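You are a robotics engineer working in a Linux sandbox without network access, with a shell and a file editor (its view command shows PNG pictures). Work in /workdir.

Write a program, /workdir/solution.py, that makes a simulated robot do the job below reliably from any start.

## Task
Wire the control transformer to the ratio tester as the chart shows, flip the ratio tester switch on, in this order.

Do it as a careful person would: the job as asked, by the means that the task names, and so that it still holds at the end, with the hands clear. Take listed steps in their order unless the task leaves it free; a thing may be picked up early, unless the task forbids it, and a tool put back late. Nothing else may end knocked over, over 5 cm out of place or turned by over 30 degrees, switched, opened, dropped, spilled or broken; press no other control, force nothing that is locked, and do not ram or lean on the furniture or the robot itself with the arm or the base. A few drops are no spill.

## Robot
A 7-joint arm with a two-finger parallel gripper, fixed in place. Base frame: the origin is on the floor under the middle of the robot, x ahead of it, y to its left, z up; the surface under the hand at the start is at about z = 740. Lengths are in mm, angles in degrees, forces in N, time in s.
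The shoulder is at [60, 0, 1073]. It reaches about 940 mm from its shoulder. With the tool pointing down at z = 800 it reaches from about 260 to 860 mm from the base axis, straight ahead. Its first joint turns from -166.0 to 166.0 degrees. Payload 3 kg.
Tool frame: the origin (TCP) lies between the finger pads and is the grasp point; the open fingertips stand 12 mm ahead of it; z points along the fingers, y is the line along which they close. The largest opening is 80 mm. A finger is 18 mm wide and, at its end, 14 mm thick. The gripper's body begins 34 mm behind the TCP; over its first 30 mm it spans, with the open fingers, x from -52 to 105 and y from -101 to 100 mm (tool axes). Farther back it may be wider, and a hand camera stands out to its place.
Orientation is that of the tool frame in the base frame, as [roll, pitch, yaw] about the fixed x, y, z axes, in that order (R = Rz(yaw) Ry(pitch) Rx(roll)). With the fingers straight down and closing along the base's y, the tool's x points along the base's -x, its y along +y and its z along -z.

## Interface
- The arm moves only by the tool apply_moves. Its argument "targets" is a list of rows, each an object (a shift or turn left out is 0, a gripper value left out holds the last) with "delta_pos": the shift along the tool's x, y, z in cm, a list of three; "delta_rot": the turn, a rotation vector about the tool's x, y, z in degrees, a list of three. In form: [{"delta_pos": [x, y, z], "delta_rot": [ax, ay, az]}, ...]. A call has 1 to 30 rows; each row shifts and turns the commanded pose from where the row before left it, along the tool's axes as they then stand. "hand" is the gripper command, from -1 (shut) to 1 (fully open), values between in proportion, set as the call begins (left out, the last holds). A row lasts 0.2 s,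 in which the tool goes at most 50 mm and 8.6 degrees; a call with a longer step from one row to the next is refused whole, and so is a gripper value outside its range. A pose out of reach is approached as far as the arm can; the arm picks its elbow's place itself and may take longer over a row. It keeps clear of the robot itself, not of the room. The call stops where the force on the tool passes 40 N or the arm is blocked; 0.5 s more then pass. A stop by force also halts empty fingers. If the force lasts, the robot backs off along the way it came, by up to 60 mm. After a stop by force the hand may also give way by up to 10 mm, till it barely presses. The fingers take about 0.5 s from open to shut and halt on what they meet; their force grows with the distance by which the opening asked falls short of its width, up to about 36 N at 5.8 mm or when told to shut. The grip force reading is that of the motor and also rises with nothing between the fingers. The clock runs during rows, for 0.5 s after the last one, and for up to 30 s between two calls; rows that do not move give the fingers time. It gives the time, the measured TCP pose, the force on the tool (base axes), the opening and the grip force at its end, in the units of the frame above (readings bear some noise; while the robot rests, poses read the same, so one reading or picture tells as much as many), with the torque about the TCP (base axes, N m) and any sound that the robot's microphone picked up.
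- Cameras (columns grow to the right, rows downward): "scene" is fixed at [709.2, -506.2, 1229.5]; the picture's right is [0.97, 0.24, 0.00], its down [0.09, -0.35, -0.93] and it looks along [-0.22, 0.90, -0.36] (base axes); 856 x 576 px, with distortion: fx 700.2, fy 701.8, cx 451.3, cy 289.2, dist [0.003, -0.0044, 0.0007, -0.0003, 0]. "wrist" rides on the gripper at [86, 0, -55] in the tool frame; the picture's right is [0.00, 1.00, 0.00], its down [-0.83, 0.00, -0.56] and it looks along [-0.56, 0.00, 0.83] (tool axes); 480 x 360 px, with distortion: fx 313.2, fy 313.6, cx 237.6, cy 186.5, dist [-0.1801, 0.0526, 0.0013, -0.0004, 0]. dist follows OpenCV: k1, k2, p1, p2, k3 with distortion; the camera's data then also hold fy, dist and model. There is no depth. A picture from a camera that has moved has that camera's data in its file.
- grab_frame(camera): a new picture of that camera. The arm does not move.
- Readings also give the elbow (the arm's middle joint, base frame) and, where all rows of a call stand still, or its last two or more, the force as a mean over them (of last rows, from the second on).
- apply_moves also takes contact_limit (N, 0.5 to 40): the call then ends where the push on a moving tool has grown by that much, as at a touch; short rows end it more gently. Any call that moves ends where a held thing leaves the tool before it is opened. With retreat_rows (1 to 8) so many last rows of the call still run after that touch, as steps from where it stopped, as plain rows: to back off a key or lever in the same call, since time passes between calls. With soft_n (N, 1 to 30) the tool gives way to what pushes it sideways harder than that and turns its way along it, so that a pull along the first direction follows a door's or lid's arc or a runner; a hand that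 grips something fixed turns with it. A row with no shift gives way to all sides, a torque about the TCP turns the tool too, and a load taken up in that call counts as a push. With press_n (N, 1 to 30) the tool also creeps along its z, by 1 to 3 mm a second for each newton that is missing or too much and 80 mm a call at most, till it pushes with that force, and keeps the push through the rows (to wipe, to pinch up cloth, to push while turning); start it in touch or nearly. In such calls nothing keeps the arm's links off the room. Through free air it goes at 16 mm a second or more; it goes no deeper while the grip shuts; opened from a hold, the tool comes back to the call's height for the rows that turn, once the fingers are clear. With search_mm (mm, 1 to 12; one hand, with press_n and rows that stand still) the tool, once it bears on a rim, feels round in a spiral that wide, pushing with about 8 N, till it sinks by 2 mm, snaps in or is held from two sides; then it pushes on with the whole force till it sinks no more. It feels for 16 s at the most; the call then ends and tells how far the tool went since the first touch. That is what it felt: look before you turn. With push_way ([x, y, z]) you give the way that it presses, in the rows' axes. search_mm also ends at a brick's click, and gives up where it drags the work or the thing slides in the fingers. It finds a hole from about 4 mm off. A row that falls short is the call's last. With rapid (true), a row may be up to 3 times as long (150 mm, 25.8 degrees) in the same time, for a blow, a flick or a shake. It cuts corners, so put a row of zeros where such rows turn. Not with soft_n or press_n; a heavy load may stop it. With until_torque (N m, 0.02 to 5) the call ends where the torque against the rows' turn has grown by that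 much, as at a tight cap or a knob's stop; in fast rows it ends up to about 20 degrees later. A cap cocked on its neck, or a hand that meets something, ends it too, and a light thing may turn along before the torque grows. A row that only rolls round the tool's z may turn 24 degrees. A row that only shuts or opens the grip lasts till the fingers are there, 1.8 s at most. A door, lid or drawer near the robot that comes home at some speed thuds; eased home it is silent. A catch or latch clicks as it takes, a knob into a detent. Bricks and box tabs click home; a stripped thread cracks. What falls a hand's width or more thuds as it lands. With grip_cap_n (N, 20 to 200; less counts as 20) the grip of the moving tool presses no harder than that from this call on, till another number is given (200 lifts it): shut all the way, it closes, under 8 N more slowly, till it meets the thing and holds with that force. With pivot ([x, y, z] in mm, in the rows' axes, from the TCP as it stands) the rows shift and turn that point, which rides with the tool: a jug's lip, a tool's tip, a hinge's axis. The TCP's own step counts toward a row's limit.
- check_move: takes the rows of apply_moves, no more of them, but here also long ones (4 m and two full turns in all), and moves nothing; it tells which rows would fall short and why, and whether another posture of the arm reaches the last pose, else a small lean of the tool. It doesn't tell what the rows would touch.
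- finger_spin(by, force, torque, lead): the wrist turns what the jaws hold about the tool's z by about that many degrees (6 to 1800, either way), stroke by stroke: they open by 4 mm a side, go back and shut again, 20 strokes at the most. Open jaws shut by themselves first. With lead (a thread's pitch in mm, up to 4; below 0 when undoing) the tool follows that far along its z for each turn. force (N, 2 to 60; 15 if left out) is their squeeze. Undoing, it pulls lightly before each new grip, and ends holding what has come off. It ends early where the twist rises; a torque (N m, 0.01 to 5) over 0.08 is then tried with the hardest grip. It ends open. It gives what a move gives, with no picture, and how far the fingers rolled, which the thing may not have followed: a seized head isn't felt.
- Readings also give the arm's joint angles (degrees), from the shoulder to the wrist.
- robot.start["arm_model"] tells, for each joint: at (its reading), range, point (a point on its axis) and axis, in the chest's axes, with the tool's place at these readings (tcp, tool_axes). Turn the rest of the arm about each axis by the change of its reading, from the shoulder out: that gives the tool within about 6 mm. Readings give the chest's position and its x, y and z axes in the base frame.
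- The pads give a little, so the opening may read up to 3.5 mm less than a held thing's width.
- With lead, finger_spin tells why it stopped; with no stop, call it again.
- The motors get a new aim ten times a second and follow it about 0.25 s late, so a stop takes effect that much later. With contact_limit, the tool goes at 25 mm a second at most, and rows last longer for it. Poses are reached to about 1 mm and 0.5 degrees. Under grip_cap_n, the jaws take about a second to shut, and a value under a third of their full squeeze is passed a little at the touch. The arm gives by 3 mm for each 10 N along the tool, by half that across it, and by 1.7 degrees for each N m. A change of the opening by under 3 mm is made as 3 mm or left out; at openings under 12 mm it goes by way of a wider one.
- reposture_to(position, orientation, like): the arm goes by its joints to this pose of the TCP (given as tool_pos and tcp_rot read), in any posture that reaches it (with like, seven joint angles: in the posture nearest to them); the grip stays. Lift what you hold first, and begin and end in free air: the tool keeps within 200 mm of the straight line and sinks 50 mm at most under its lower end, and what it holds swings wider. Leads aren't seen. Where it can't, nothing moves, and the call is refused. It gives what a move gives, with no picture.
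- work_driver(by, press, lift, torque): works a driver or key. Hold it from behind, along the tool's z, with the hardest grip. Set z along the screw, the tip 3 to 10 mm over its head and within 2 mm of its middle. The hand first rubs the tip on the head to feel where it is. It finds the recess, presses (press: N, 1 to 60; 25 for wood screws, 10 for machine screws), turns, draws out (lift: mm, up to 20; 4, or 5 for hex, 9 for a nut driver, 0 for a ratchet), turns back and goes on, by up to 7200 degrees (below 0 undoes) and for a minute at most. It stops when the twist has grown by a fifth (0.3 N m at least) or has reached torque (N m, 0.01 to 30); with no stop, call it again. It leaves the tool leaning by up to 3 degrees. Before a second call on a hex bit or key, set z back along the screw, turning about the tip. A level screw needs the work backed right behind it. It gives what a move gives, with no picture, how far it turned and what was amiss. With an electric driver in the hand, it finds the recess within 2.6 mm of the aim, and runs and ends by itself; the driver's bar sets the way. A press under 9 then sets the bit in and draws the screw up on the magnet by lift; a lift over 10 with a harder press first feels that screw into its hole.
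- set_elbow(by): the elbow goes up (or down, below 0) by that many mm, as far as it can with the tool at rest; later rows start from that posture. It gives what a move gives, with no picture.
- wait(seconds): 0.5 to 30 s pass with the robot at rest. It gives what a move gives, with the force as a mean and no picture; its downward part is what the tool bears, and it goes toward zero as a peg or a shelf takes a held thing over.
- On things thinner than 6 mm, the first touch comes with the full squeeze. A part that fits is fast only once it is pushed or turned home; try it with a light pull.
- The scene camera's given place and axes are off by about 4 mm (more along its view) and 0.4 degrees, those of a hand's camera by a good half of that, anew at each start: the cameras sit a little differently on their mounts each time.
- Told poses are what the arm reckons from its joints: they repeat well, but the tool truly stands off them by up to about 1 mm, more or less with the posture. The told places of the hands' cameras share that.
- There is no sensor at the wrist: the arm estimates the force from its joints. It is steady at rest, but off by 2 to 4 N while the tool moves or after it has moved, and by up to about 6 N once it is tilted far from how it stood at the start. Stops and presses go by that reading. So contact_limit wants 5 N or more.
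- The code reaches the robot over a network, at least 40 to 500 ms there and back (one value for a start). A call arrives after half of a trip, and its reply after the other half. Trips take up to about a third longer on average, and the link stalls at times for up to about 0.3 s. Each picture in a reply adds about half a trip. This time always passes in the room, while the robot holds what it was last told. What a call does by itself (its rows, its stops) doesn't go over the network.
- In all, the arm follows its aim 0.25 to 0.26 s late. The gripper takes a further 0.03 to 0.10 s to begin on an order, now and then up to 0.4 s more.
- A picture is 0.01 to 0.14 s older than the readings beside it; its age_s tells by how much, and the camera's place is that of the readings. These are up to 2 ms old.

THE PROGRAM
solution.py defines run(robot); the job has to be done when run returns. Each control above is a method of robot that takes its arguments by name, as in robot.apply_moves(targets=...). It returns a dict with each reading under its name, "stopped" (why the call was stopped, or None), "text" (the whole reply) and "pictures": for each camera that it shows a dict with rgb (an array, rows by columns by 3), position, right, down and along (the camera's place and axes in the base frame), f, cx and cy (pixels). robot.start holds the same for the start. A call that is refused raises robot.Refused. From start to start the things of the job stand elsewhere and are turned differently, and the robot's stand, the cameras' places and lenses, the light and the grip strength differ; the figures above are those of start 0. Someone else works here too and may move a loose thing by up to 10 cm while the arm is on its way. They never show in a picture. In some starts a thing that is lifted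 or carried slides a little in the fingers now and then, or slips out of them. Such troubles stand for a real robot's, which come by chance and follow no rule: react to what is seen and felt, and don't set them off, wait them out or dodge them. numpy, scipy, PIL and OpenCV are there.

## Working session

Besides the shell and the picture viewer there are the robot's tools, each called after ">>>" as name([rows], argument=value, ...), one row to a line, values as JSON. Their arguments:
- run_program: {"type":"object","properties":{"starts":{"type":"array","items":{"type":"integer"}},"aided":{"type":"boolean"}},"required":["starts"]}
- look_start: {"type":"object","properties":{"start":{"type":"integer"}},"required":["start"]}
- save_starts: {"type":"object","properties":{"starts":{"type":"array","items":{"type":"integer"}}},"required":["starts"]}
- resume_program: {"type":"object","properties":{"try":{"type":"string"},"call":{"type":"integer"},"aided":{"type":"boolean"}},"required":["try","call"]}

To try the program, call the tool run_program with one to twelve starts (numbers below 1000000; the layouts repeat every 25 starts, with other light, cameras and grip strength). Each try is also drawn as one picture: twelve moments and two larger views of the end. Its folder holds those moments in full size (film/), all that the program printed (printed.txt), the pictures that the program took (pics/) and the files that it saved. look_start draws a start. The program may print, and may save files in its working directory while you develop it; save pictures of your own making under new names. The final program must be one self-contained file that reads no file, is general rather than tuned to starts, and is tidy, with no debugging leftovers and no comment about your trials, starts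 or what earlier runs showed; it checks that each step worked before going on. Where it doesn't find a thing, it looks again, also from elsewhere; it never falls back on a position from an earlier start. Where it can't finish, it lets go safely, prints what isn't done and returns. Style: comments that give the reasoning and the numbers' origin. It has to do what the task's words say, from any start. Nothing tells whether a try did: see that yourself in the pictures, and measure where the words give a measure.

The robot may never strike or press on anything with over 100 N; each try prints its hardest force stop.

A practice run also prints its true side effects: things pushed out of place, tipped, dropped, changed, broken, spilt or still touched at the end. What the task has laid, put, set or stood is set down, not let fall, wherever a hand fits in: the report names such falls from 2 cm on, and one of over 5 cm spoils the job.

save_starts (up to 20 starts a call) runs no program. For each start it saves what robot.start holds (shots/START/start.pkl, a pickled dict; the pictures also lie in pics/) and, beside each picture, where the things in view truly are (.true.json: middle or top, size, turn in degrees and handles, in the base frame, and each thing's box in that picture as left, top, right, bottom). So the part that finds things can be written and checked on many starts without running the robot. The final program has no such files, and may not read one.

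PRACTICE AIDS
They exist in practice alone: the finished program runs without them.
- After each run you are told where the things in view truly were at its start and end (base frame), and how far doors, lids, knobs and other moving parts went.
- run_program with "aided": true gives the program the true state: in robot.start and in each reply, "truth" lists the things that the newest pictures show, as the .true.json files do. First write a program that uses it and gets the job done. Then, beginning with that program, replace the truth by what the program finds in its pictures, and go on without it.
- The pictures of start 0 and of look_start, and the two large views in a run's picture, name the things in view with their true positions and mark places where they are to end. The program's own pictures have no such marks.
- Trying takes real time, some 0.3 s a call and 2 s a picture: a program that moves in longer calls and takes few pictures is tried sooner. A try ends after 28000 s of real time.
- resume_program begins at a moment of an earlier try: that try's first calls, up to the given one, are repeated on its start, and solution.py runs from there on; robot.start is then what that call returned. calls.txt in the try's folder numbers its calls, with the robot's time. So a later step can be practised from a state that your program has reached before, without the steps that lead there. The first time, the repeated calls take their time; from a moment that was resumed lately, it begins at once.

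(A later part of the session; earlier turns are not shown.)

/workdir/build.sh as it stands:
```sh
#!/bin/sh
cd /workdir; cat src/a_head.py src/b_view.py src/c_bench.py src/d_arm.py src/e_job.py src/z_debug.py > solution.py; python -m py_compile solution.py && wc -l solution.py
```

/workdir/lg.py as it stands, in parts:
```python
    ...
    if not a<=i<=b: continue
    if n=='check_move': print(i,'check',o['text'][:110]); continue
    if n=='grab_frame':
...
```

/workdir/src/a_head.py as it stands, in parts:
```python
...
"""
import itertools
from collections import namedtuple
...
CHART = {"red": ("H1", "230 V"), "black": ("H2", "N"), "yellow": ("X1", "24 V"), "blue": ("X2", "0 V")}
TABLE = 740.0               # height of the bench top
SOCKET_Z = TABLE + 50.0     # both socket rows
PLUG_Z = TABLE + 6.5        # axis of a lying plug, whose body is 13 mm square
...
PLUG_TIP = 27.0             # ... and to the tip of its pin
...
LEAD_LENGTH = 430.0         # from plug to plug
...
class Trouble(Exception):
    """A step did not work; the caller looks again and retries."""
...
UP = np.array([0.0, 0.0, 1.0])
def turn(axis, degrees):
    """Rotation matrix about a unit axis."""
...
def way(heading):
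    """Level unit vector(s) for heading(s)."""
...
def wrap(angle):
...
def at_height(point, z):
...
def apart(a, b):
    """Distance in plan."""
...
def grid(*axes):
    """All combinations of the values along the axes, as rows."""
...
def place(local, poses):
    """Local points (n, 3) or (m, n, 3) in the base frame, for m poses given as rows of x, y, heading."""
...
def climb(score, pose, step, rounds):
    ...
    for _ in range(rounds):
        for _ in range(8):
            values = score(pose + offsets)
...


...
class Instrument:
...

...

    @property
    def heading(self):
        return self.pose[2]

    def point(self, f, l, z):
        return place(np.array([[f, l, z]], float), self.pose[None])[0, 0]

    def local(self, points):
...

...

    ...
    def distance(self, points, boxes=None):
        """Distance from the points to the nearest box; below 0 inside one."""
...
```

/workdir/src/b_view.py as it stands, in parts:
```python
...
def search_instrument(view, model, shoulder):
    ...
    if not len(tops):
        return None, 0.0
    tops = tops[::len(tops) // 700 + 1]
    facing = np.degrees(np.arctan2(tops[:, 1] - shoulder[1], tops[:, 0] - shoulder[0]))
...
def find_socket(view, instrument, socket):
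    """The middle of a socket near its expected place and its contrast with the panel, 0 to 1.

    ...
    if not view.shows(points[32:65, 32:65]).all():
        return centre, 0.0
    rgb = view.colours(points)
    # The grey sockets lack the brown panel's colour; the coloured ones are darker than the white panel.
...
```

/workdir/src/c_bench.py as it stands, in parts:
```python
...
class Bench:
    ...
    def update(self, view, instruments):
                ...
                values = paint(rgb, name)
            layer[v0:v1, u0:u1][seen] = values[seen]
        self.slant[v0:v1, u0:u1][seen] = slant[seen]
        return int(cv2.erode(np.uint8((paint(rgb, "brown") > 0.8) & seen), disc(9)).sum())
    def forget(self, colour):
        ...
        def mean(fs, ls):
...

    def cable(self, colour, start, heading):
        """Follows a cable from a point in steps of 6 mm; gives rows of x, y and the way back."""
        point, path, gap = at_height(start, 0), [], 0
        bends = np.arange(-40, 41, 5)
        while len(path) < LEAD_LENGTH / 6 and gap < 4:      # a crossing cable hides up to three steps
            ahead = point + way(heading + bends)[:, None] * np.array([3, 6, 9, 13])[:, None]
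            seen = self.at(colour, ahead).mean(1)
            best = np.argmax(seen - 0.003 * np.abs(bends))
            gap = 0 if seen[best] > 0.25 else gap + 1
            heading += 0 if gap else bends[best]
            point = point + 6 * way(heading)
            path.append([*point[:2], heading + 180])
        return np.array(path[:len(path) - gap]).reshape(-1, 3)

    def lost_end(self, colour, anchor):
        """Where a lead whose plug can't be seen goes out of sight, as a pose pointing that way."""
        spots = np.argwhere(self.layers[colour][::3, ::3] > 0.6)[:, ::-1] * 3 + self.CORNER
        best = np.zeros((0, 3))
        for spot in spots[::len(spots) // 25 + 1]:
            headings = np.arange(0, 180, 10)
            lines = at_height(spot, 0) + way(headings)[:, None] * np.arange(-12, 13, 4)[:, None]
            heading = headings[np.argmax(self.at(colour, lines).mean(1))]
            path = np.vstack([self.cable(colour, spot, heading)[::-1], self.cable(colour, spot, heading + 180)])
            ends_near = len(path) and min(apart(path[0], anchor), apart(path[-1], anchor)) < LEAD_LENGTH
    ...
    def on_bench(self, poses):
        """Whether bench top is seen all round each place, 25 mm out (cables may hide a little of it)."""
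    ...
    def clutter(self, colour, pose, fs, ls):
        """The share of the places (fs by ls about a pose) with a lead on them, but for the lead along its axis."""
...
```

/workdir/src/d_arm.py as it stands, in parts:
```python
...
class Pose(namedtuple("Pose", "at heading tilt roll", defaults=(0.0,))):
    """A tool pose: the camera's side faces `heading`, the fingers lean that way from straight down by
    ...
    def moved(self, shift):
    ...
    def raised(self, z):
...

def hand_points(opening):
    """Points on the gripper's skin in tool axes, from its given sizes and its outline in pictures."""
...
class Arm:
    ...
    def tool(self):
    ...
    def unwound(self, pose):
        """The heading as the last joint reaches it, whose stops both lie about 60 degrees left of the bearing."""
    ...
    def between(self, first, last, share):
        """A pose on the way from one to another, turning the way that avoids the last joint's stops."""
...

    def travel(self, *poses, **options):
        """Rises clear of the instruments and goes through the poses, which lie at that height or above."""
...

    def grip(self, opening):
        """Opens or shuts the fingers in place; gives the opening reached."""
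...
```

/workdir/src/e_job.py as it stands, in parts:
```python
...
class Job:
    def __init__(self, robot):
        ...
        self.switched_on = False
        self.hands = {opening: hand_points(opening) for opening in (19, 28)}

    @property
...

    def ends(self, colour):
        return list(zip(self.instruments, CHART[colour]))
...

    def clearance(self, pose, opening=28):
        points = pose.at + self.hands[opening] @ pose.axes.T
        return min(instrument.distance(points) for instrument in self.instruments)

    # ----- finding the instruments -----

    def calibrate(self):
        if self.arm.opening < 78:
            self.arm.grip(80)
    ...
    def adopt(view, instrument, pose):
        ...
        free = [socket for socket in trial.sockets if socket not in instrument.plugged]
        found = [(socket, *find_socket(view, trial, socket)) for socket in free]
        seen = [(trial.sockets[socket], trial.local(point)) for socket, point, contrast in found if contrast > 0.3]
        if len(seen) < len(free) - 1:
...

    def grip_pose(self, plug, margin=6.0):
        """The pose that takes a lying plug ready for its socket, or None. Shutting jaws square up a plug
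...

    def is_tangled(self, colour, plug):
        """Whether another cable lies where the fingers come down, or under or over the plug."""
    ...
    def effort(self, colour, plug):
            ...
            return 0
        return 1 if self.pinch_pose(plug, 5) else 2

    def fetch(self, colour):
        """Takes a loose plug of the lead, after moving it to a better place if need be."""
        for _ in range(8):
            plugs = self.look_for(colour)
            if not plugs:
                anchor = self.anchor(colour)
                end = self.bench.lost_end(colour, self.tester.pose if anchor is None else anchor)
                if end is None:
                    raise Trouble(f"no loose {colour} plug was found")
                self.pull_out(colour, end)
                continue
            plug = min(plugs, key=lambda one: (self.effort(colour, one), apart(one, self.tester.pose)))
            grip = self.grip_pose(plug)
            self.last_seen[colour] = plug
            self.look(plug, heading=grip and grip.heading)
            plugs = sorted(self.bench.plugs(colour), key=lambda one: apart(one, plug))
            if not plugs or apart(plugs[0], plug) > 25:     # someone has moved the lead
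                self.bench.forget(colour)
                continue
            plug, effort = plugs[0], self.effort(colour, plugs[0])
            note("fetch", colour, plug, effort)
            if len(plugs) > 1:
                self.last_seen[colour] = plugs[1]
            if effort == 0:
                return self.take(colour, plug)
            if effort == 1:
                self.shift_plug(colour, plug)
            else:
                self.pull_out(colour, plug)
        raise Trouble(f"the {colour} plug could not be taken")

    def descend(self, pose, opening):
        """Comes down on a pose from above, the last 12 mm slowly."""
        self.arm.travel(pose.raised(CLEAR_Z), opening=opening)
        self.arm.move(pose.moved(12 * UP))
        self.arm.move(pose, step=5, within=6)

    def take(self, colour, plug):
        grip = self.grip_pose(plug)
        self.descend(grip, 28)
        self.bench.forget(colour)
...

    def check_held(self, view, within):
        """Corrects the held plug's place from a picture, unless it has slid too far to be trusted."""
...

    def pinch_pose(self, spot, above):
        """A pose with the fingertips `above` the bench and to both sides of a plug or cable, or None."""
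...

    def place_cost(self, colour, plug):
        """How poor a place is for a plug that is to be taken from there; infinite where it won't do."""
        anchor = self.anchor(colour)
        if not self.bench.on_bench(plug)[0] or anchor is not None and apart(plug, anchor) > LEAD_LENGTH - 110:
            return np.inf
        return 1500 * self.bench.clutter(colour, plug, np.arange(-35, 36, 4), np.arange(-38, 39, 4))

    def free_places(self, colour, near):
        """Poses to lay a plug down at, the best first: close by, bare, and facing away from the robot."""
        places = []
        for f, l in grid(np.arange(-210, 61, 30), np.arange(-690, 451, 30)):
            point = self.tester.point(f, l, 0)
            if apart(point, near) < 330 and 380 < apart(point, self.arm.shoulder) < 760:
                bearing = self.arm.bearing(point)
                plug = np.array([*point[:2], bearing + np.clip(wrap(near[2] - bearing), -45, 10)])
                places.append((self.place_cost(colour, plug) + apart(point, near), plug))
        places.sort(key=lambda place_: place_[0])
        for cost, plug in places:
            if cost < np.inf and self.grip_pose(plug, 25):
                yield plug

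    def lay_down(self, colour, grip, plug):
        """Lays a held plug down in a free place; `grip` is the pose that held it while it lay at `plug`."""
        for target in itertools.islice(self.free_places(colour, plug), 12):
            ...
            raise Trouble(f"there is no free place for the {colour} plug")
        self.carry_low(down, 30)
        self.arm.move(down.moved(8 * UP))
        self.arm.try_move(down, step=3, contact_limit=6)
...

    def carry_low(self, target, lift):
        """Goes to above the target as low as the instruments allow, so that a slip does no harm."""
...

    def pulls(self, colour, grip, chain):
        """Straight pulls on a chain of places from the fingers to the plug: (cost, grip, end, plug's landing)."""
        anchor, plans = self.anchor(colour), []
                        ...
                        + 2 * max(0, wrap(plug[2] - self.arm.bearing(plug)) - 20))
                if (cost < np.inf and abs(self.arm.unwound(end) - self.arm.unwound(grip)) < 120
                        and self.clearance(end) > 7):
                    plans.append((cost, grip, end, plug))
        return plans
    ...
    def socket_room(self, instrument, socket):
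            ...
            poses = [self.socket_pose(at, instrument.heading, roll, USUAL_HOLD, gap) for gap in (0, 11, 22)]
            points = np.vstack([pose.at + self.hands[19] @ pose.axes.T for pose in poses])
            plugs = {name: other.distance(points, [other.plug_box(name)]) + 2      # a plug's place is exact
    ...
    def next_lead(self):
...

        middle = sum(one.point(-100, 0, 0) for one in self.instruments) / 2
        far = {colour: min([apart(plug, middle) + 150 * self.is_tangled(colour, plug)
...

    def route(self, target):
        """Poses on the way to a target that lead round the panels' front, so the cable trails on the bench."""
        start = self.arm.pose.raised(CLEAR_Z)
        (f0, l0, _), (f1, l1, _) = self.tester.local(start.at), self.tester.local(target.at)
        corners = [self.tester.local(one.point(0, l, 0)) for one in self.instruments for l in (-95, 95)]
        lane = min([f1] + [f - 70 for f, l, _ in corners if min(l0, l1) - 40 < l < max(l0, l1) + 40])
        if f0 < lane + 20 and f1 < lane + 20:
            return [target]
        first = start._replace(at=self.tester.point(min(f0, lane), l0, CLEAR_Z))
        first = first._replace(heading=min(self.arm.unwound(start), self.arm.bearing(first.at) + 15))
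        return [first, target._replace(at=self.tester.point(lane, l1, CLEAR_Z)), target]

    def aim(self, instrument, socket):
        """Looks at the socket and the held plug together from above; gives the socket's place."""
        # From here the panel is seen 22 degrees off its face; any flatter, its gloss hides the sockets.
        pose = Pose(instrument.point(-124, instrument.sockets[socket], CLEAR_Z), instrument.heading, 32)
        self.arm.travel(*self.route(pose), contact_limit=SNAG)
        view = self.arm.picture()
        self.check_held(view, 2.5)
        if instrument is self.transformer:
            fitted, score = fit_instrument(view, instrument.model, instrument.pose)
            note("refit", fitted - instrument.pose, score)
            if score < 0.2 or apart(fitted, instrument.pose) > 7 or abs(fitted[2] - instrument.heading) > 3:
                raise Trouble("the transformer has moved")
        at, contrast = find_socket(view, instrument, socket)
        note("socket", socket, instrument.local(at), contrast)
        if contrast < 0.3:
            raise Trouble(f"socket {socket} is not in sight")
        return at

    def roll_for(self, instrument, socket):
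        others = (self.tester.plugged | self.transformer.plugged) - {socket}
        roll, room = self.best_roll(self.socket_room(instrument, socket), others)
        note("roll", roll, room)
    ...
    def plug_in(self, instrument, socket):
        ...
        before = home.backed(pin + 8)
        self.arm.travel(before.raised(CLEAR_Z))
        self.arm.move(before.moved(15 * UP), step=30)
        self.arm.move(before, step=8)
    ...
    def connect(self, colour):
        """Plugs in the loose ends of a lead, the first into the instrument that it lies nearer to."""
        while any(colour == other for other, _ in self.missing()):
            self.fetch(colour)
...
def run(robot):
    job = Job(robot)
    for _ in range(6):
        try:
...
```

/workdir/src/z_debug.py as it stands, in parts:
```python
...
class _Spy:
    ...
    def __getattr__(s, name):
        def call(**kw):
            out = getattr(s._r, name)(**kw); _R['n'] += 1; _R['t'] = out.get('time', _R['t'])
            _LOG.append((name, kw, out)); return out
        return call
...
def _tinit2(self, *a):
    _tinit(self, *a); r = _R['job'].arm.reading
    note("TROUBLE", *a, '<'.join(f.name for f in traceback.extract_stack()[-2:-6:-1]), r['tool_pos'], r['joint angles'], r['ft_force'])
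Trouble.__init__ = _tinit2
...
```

View /workdir/v/p.png

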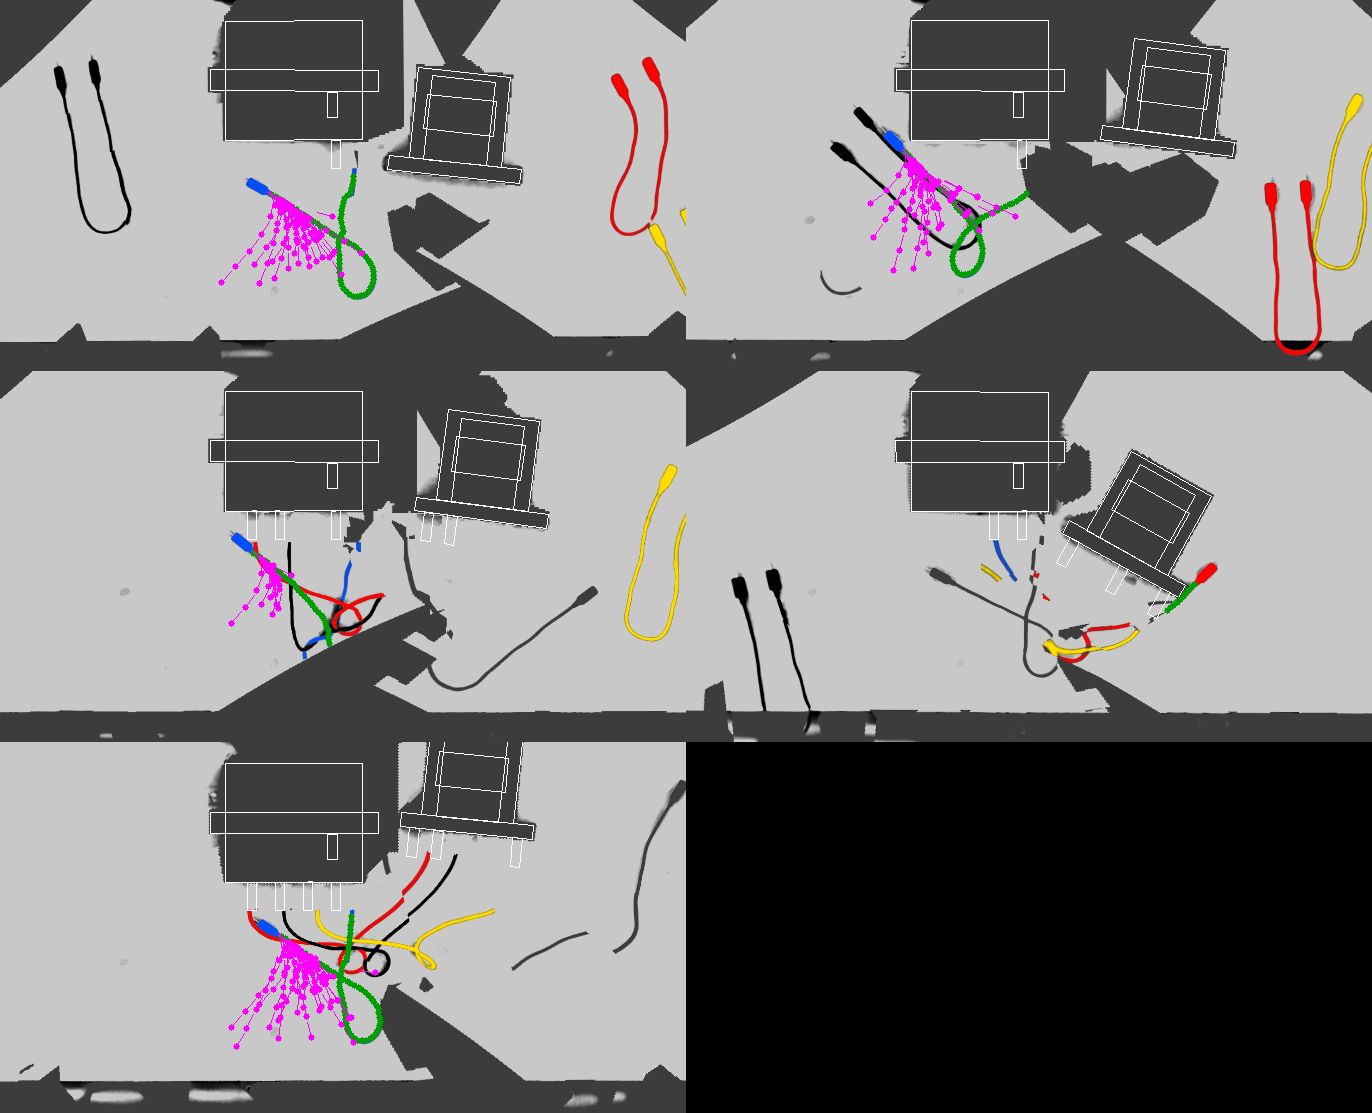

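```bash
cd /workdir; cat > ed.py <<'EOF'
class Ed:
    def __init__(s,p): s.p='/workdir/src/'+p; s.s=open(s.p).read()
    def rep(s,a,b):
        assert s.s.count(a)==1,(s.s.count(a),a); s.s=s.s.replace(a,b)
    def cut(s,a,b,new):
        assert s.s.count(a)==1,(s.s.count(a),a); i=s.s.index(a); j=s.s.index(b,i+1) if b else len(s.s); s.s=s.s[:i]+new+s.s[j:]
    def save(s): open(s.p,'w').write(s.s)
EOF
python - <<'EOF'
from ed import Ed
e=Ed('d_arm.py')
e.cut('    def travel(self','    def grip(self','''    def travel(self, pose, opening):
        """Takes the empty hand up, clear of the instruments, and over to a pose at that height or above."""
        self.try_move(self.pose.raised(CLEAR_Z), pose, opening=opening)
        if self.reading["stopped"]:
            raise Trouble(f"the hand was stopped ({self.reading['stopped']})")
        if not self.is_at(pose):        # a joint has come to its stop
            note("travel short", pose, self.reading["joint angles"])
            self.straighten()
            self.move(pose)

    def is_mirrored(self):
        """Whether the first and third joints have swung round, as they may when the upper arm passes upright.
        They are then close to their stops."""
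        first, _, third = self.reading["joint angles"][:3]
        return abs(third) > 90 or abs(first - self.bearing(self.pose.at)) > 90

    def straighten(self):
        """Goes back to the plain elbow-up posture."""
        pose, bearing = self.pose, float(np.clip(self.bearing(self.pose.at), -120, 120))

        def rest(reach, heading):       # a move by joints may sag 50 mm on the way
            return Pose(at_height(self.shoulder + reach * way(bearing), CLEAR_Z + 100), heading, 0)

        self.try_move(pose.raised(CLEAR_Z))
        self.try_move(rest(480, pose.heading))      # the upper arm stands upright there and can swing back freely
        for reach, skew in itertools.product((600, 520, 440), (-45, -135)):
            target = rest(reach, bearing + skew)
            try:
                self.reading = self.robot.reposture_to(
                    position=target.at.tolist(), like=[bearing, 15, 0, 120, 0, 45, -180.0 - skew],
                    orientation=Rotation.from_matrix(target.axes).as_euler("xyz", degrees=True).tolist())
            except self.robot.Refused:
                continue
            self.command = self.tool
            note("straightened", reach, skew, self.reading["joint angles"])
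            return
        raise Trouble("the arm could not be straightened")

''')
e.save()

e=Ed('c_bench.py')
e.rep('''            layer[v0:v1, u0:u1][seen] = values[seen]
''','''            if name == "bare":      # what has once been seen as bench top stays that
                values = np.maximum(values, layer[v0:v1, u0:u1])
            layer[v0:v1, u0:u1][seen] = values[seen]
''')
e.cut('    def cable(self','    def lost_end','''    def cable(self, colour, start, heading):
        """Follows a cable from a point in steps of 6 mm; gives rows of x, y and the way back.

        Where the cable is hidden (by another, or by a plug above it) it is sought up to 54 mm ahead.
        """
        point, path = at_height(start, 0), []
        bends, probes = np.arange(-40, 41, 5), np.array([-3, 0, 3, 7])
        while len(path) < LEAD_LENGTH / 6:
            for steps in range(1, 10):
                ahead = point + way(heading + bends)[:, None] * (6 * steps + probes)[:, None]
                seen = self.at(colour, ahead).mean(1)
                best = np.argmax(seen - 0.003 * np.abs(bends))
                if seen[best] > (0.3 if steps == 1 else 0.5):
                    break
            else:
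                break
            heading += bends[best]
            for _ in range(steps):
                point = point + 6 * way(heading)
                path.append([*point[:2], heading + 180])
        return np.array(path).reshape(-1, 3)

''')
e.s+='''
    def has_plug(self, pose, fs, ls):
        """Whether something thicker than a cable lies on any of the places (fs by ls about a pose)."""
        patch = place(grid(fs, ls, [0]), np.array([pose], float))[0][:, None] + grid((-3, 0, 3), (-3, 0, 3), [0])
        return any((self.at(name, patch).min(1) > 0.6).any() for name in CHART)
'''
e.save()

e=Ed('e_job.py')
e.rep('''        self.hands = {opening: hand_points(opening) for opening in (19, 28)}
''','''        self.failed_grips = []      # so that a second attempt goes another way
        self.attempts = dict.fromkeys(CHART, 0)
''')
e.cut('    def clearance(self','    # ----- finding the instruments','''    def clearance(self, pose, opening=28):
        """Distance of the hand, and of a plug that it holds, from the instruments."""
        points = pose.at + hand_points(opening) @ pose.axes.T
        if self.held:
            points = np.vstack([points, pose.at + pose.axes @ self.held.middle + PLUG_TIP * way(pose.heading)])
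        return min(instrument.distance(points) for instrument in self.instruments)

''')
e.rep('self.hands[19]','hand_points(19)')
e.cut('    def grip_pose(self','    def is_tangled','''    def is_usable(self, pose, margin, opening=28):
        return (not any(apart(pose.at, other.at) < 8 and abs(wrap(pose.heading - other.heading)) < 20
                        for other in self.failed_grips)
                and self.clearance(pose, opening) > margin and self.arm.reaches(pose))

    def grip_pose(self, plug, margin=6.0):
        """The pose that takes a lying plug ready for its socket, or None. Shutting jaws square up a plug
        that lies a little askew, which helps by walls and at the last joint's stop."""
        for skew in (0, -8, 8, -16, 16, -22, 22):
            pose = Pose(at_height(plug, PLUG_Z + GRIP_UP) - GRIP_BACK * way(plug[2]), plug[2] + skew, GRIP_TILT)
            # Wound the long way round, the wrist would twist the lead by a whole turn.
            if self.arm.unwound(pose) > self.arm.bearing(plug) - 200 and self.is_usable(pose, margin):
                return pose
        return None

''')
e.rep('return 1 if self.pinch_pose(plug, 5) else 2','return 1 if self.plug_pinch(plug) else 2')
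e.cut('    def fetch(self','    def check_held','''    def fetch(self, colour):
        """Takes a loose plug of the lead, after moving it to a better place if need be."""
        for _ in range(8):
            plugs = self.look_for(colour)
            if not plugs:
                anchor = self.anchor(colour)
                end = self.bench.lost_end(colour, self.tester.pose if anchor is None else anchor)
                if end is None:
                    raise Trouble(f"no loose {colour} plug was found")
                self.pull_out(colour, end)
                continue
            plug = min(plugs, key=lambda one: (self.effort(colour, one), apart(one, self.tester.pose)))
            grip = self.grip_pose(plug)
            if self.effort(colour, plug):       # the lead will be moved, so it matters where the others lie
                self.look((at_height(plug, 0) + self.front) / 2, TABLE + 290)
            self.last_seen[colour] = plug
            self.look(plug, heading=grip and grip.heading)
            if self.arm.is_mirrored():
                self.arm.straighten()
                self.look(plug, heading=grip and grip.heading)
            plugs = sorted(self.bench.plugs(colour), key=lambda one: apart(one, plug))
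            if not plugs or apart(plugs[0], plug) > 25:     # someone has moved the lead
                self.bench.forget(colour)
                continue
            plug, effort = plugs[0], self.effort(colour, plugs[0])
            note("fetch", colour, plug, effort)
            if len(plugs) > 1:
                self.last_seen[colour] = plugs[1]
            if effort == 0:
                return self.take(colour, plug)
            if effort == 1:
                self.shift_plug(colour, plug)
            else:
                self.pull_out(colour, plug)
        raise Trouble(f"the {colour} plug could not be taken")

    def grasp(self, colour, pose, opening, widths):
        """Comes down on a lead, the last 14 mm by feel, and shuts the fingers to one of the widths expected."""
        self.failed_grips.append(pose)
        self.bench.forget(colour)
        self.arm.travel(pose.raised(CLEAR_Z), opening)
        self.arm.move(pose.moved(14 * UP))
        self.arm.try_move(pose, step=4, contact_limit=8)
        note("down", self.arm.tool[0] - pose.at, self.arm.reading["ft_force"])
        if not self.arm.is_at(pose, 4) or not widths[0] < self.arm.grip(0) < widths[1]:
            raise Trouble(f"the fingers did not get hold of the {colour} lead ({self.arm.opening})")
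        self.failed_grips.pop()

    def take(self, colour, plug):
        grip = self.grip_pose(plug)
        # The pads give a little on the 13 mm body.
        self.grasp(colour, grip, 28 + 0.2 * abs(wrap(grip.heading - plug[2])), (11, 13.4))
        at, axes = self.arm.tool
        self.held = Held(colour, (at_height(at + GRIP_BACK * way(grip.heading), PLUG_Z) - at) @ axes)
        self.arm.move(grip.moved(35 * UP))          # out of the hand's own shadow
        self.check_held(self.arm.picture(), 5)

''')
e.cut('    def pinch_pose(self','    def place_cost','''    def pinch_pose(self, spot, heading, above, opening):
        """A pose with the fingertips `above` the bench at a spot, shutting across a heading, or None."""
        # With the camera towards the robot the last joint is mid-range and can turn the lead either way.
        turns = (180, 0) if abs(wrap(heading - self.arm.bearing(spot))) < 100 else (0, 180)
        for tilt, half_turn in itertools.product((0, 15, -15, 28, -25), turns):
            tips = 12 * np.cos(np.radians(tilt)) + 9 * abs(np.sin(np.radians(tilt)))
            pose = Pose(at_height(spot, TABLE + above + tips), heading + half_turn, tilt)
            if self.is_usable(pose, 7, opening):
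                return pose
        return None

    def plug_pinch(self, plug):
        """A pose and an opening that lift a plug by the top of its body, over any cables; or None.

        Up to 60 degrees askew, the jaws either turn the plug square or hold it by two corners.
        """
        for skew in (0, 15, -15, 30, -30, 45, -45, 60, -60):
            opening = int(24 + 0.4 * abs(skew))
            fingers = np.outer((-1, 1), np.arange(opening / 2, opening / 2 + 15, 3)).ravel()
            if not self.bench.has_plug(plug + [0, 0, skew], np.arange(-9, 10, 3), fingers):
                pose = self.pinch_pose(plug, plug[2] + skew, 5, opening)
                if pose:
                    return pose, opening
        return None

''')
e.rep('''        self.carry_low(down, 30)
        self.arm.move(down.moved(8 * UP))''','''        self.carry([down], down.at[2] + 30)
        self.arm.move(down.moved(8 * UP))''')
e.cut('    def carry_low(self','    def pulls(self','''    def carry(self, poses, lowest):
        """Goes over the poses as low as the instruments allow, so that a slip does no harm; ends at a snag."""
        start = self.arm.pose
        for z in np.arange(lowest, max(lowest, CLEAR_Z) + 15, 15):
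            ends = [pose.raised(z) for pose in (start, *poses)]
            path = (self.arm.between(*leg, share) for leg in zip(ends, ends[1:]) for share in np.linspace(0, 1, 12))
            room = min(12, self.clearance(ends[0]) - 1, self.clearance(poses[-1]) - 1)
            if all(self.clearance(pose) > room for pose in path):
                break
        self.arm.move(*ends, contact_limit=SNAG)

    def shift_plug(self, colour, plug):
        grip, opening = self.plug_pinch(plug)
        self.grasp(colour, grip, opening, (10, 35))
        if self.arm.opening < 19:       # turned square to the jaws
            plug = plug + [0, 0, wrap(2 * (grip.heading - plug[2])) / 2]
        note("pinched", grip, self.arm.opening)
        self.lay_down(colour, grip._replace(at=self.arm.pose.at), plug)

    def pull_out(self, colour, plug):
        """Pinches the cable where the hand has room and draws the plug out into the open."""
        cable = self.bench.cable(colour, at_height(plug, 0) - 20 * way(plug[2]), plug[2] + 180)
        plans = []
        for index in range(3, min(len(cable), 42), 3):      # up to 250 mm from the plug
            spot = cable[index]
            if len(plans) > 80:
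                break
            if not self.bench.on_bench(spot)[0] or self.bench.has_plug(spot, (-9, 0, 9), np.arange(-24, 25, 3)):
                continue
            grips = (self.pinch_pose(spot, spot[2] + skew, 0.3, 18) for skew in (0, 25, -25))
            grip = next((grip for grip in grips if grip), None)
            if grip:
                crowded = 1000 * self.bench.clutter(colour, spot, np.arange(-11, 12, 2), np.arange(-23, 24, 2))
                plans += [(cost + crowded, grip, end, landing) for cost, end, landing
                          in self.pulls(colour, grip, np.vstack([cable[index::-1], plug]))]
        for _, grip, end, landing in sorted(plans, key=lambda plan: plan[0])[:20]:
            if self.arm.reaches(grip, end):
                break
        else:
            raise Trouble(f"the {colour} lead can't be reached")
        note("pull", grip, end, landing)
        self.grasp(colour, grip, 18, (0.8, 9))      # the 4 mm cable, perhaps with a neighbour
        note("pinched cable", self.arm.opening)
        self.last_seen[colour] = landing
        self.carry([end], end.at[2] + 12)
        self.arm.move(end.moved(2 * UP), step=10, within=6)
        self.let_go()

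''')
e.rep('(cost, grip, end, plug\'s landing)','(cost, end, plug\'s landing)')
e.rep('plans.append((cost, grip, end, plug))','plans.append((cost, end, plug))')
e.rep('''                if (cost < np.inf and abs(self.arm.unwound(end) - self.arm.unwound(grip)) < 120
                        and self.clearance(end) > 7):''','''                if abs(self.arm.unwound(end) - self.arm.unwound(grip)) < 120 and self.clearance(end) > 7:''')
e.cut('    def place_cost','    def free_places','''    def place_cost(self, colour, plug):
        """How poor a place is for a plug that is to be taken from there, in mm of detour."""
        return (1500 * self.bench.clutter(colour, plug, np.arange(-35, 36, 4), np.arange(-38, 39, 4))
                + 5 * max(0, 400 - apart(plug, self.arm.shoulder)))     # closer in, the elbow folds to its stop

''')
e.cut('    def free_places','    def lay_down','''    def free_places(self, colour, near):
        """Poses to lay a plug down at, the best first: close by, bare, and facing away from the robot."""
        anchor, places = self.anchor(colour), []
        for f, l in grid(np.arange(-210, 61, 30), np.arange(-690, 451, 30)):
            point = self.tester.point(f, l, 0)
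            if (apart(point, near) < 330 and apart(point, self.arm.shoulder) < 760 and self.bench.on_bench(point)[0]
                    and (anchor is None or apart(point, anchor) < LEAD_LENGTH - 110)):
                bearing = self.arm.bearing(point)
                plug = np.array([*point[:2], bearing + np.clip(wrap(near[2] - bearing), -45, 10)])
                places.append((self.place_cost(colour, plug) + apart(point, near), plug))
        for _, plug in sorted(places, key=lambda entry: entry[0]):
            # The room to spare lets the cable's spring turn the plug after it is let go.
            if self.is_usable(Pose(at_height(plug, PLUG_Z + GRIP_UP), plug[2], GRIP_TILT), 35):
                yield plug

''')
e.cut('        middle = sum(one.point(-100','    def route(self','''        far = {colour: min([apart(plug, self.front) + 150 * self.is_tangled(colour, plug)
                            for plug in self.bench.plugs(colour)], default=1000) for colour in colours}
        # A lead that is begun is finished first, unless it has resisted three times.
        return min(itertools.permutations(colours), key=lambda order: (
            self.attempts[order[0]] // 3, self.anchor(order[0]) is None, least_room(order), far[order[0]]))[0]

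''')
e.rep('''    def ends(self, colour):''','''    @property
    def front(self):
        """The middle of the place before the panels where the connected cables come to lie."""
        return sum(instrument.point(-120, 0, 0) for instrument in self.instruments) / 2

    def ends(self, colour):''')
e.cut('    def route(self','    def roll_for','''    def route(self, target):
        """Poses on the way to a target that lead round the panels' front, so the cable trails on the bench."""
        start = self.arm.pose
        (f0, l0, _), (f1, l1, z) = self.tester.local(start.at), self.tester.local(target.at)
        corners = [self.tester.local(one.point(0, l, 0)) for one in self.instruments for l in (-95, 95)]
        lane = min([f1] + [f - 70 for f, l, _ in corners if min(l0, l1) - 40 < l < max(l0, l1) + 40])
        if f0 < lane + 20 and f1 < lane + 20:
            return [target]
        first = start._replace(at=self.tester.point(min(f0, lane), l0, z))
        first = first._replace(heading=min(self.arm.unwound(start), self.arm.bearing(first.at) + 15))
        return [first, target._replace(at=self.tester.point(lane, l1, z)), target]

    def aim(self, instrument, socket):
        """Looks at the socket and the held plug together from above; gives the socket's place."""
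        # The camera rides 48 mm ahead of the TCP and 90 mm above it. It is to see the panel 22 degrees off
        # its face; any flatter, the panel's gloss hides the sockets.
        for z in np.arange(SOCKET_Z + 55, CLEAR_Z + 1, 15):
            pose = Pose(instrument.point(-48 - 0.4 * (z + 90 - SOCKET_Z), instrument.sockets[socket], z),
                        instrument.heading, 30)
            if self.clearance(pose) > 12:
                break
        self.carry(self.route(pose), z)
        self.arm.move(pose)
        view = self.arm.picture()
        self.check_held(view, 2.5)
        seen = {name: find_socket(view, instrument, name) for name in instrument.sockets.keys() - instrument.plugged}
        note("sockets", socket, z, {k: (instrument.local(v[0])[:2] - [0, instrument.sockets[k]], round(v[1], 2)) for k, v in seen.items() if v})
        # All free sockets in view must be in their places, or the one aimed at might be a neighbour.
        if not seen[socket] or any(found[1] < (0.3 if name == socket else 0.15) for name, found in seen.items() if found):
            raise Trouble(f"socket {socket} is not where it was")
        return seen[socket][0]

''')
e.rep('''        self.arm.travel(before.raised(CLEAR_Z))
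''','''        self.carry([before], self.arm.pose.at[2])
''')
e.rep('''        found = [(socket, *find_socket(view, trial, socket)) for socket in free]
        seen = [(trial.sockets[socket], trial.local(point)) for socket, point, contrast in found if contrast > 0.3]''','''        found = {socket: find_socket(view, trial, socket) for socket in free}
        seen = [(trial.sockets[socket], trial.local(one[0])) for socket, one in found.items() if one and one[1] > 0.3]''')
e.rep('''        while any(colour == other''','''        self.attempts[colour] += 1
        while any(colour == other''')
e.rep('for _ in range(6):','for _ in range(8):')
e.save()

e=Ed('b_view.py')
e.rep('''        return centre, 0.0
''','''        return None
''')
e.rep('contrast with the panel, 0 to 1.','contrast with the panel (0 to 1); None out of view.')
e.save()
e=Ed('d_arm.py'); e.rep('def hand_points','@functools.cache\ndef hand_points'); e.save()
e=Ed('a_head.py'); e.rep('import itertools','import functools\nimport itertools'); e.save()
e=Ed('z_debug.py')
e.rep('''            out = getattr(s._r, name)(**kw); _R''','''            try: out = getattr(s._r, name)(**kw)
            except s.Refused as x:
                _R['n'] += 1; _LOG.append((name, kw, {'refused': str(x)})); note("REFUSED", name, x); raise
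            _R''')
e.rep('''_LOG.append((name, kw, out)); return out''','''_LOG.append((name, kw, {**out, 'pictures': out['pictures'] if name == 'grab_frame' else None})); return out''')
e.rep('''r['tool_pos'], r['joint angles'], r['ft_force'])''','''np.int32(r['tool_pos']), np.int32(r['joint angles']), r['ft_force'])''')
e.save()
EOF
sed -i "s/    if n=='check_move'/    if 'refused' in o: print(i,n,'REFUSED',o['refused'][:90]); continue\n    if n=='check_move'/" lg.py
./build.sh; python -m pyflakes solution.py 2>/dev/null | head; grep -n "travel(" src/e_job.py | grep -v opening; ls -la runs/015_start1/log.pkl
```

```text
1465 solution.py
-rw-r--r-- 1 agent agent 29367777 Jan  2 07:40 runs/015_start1/log.pkl
```

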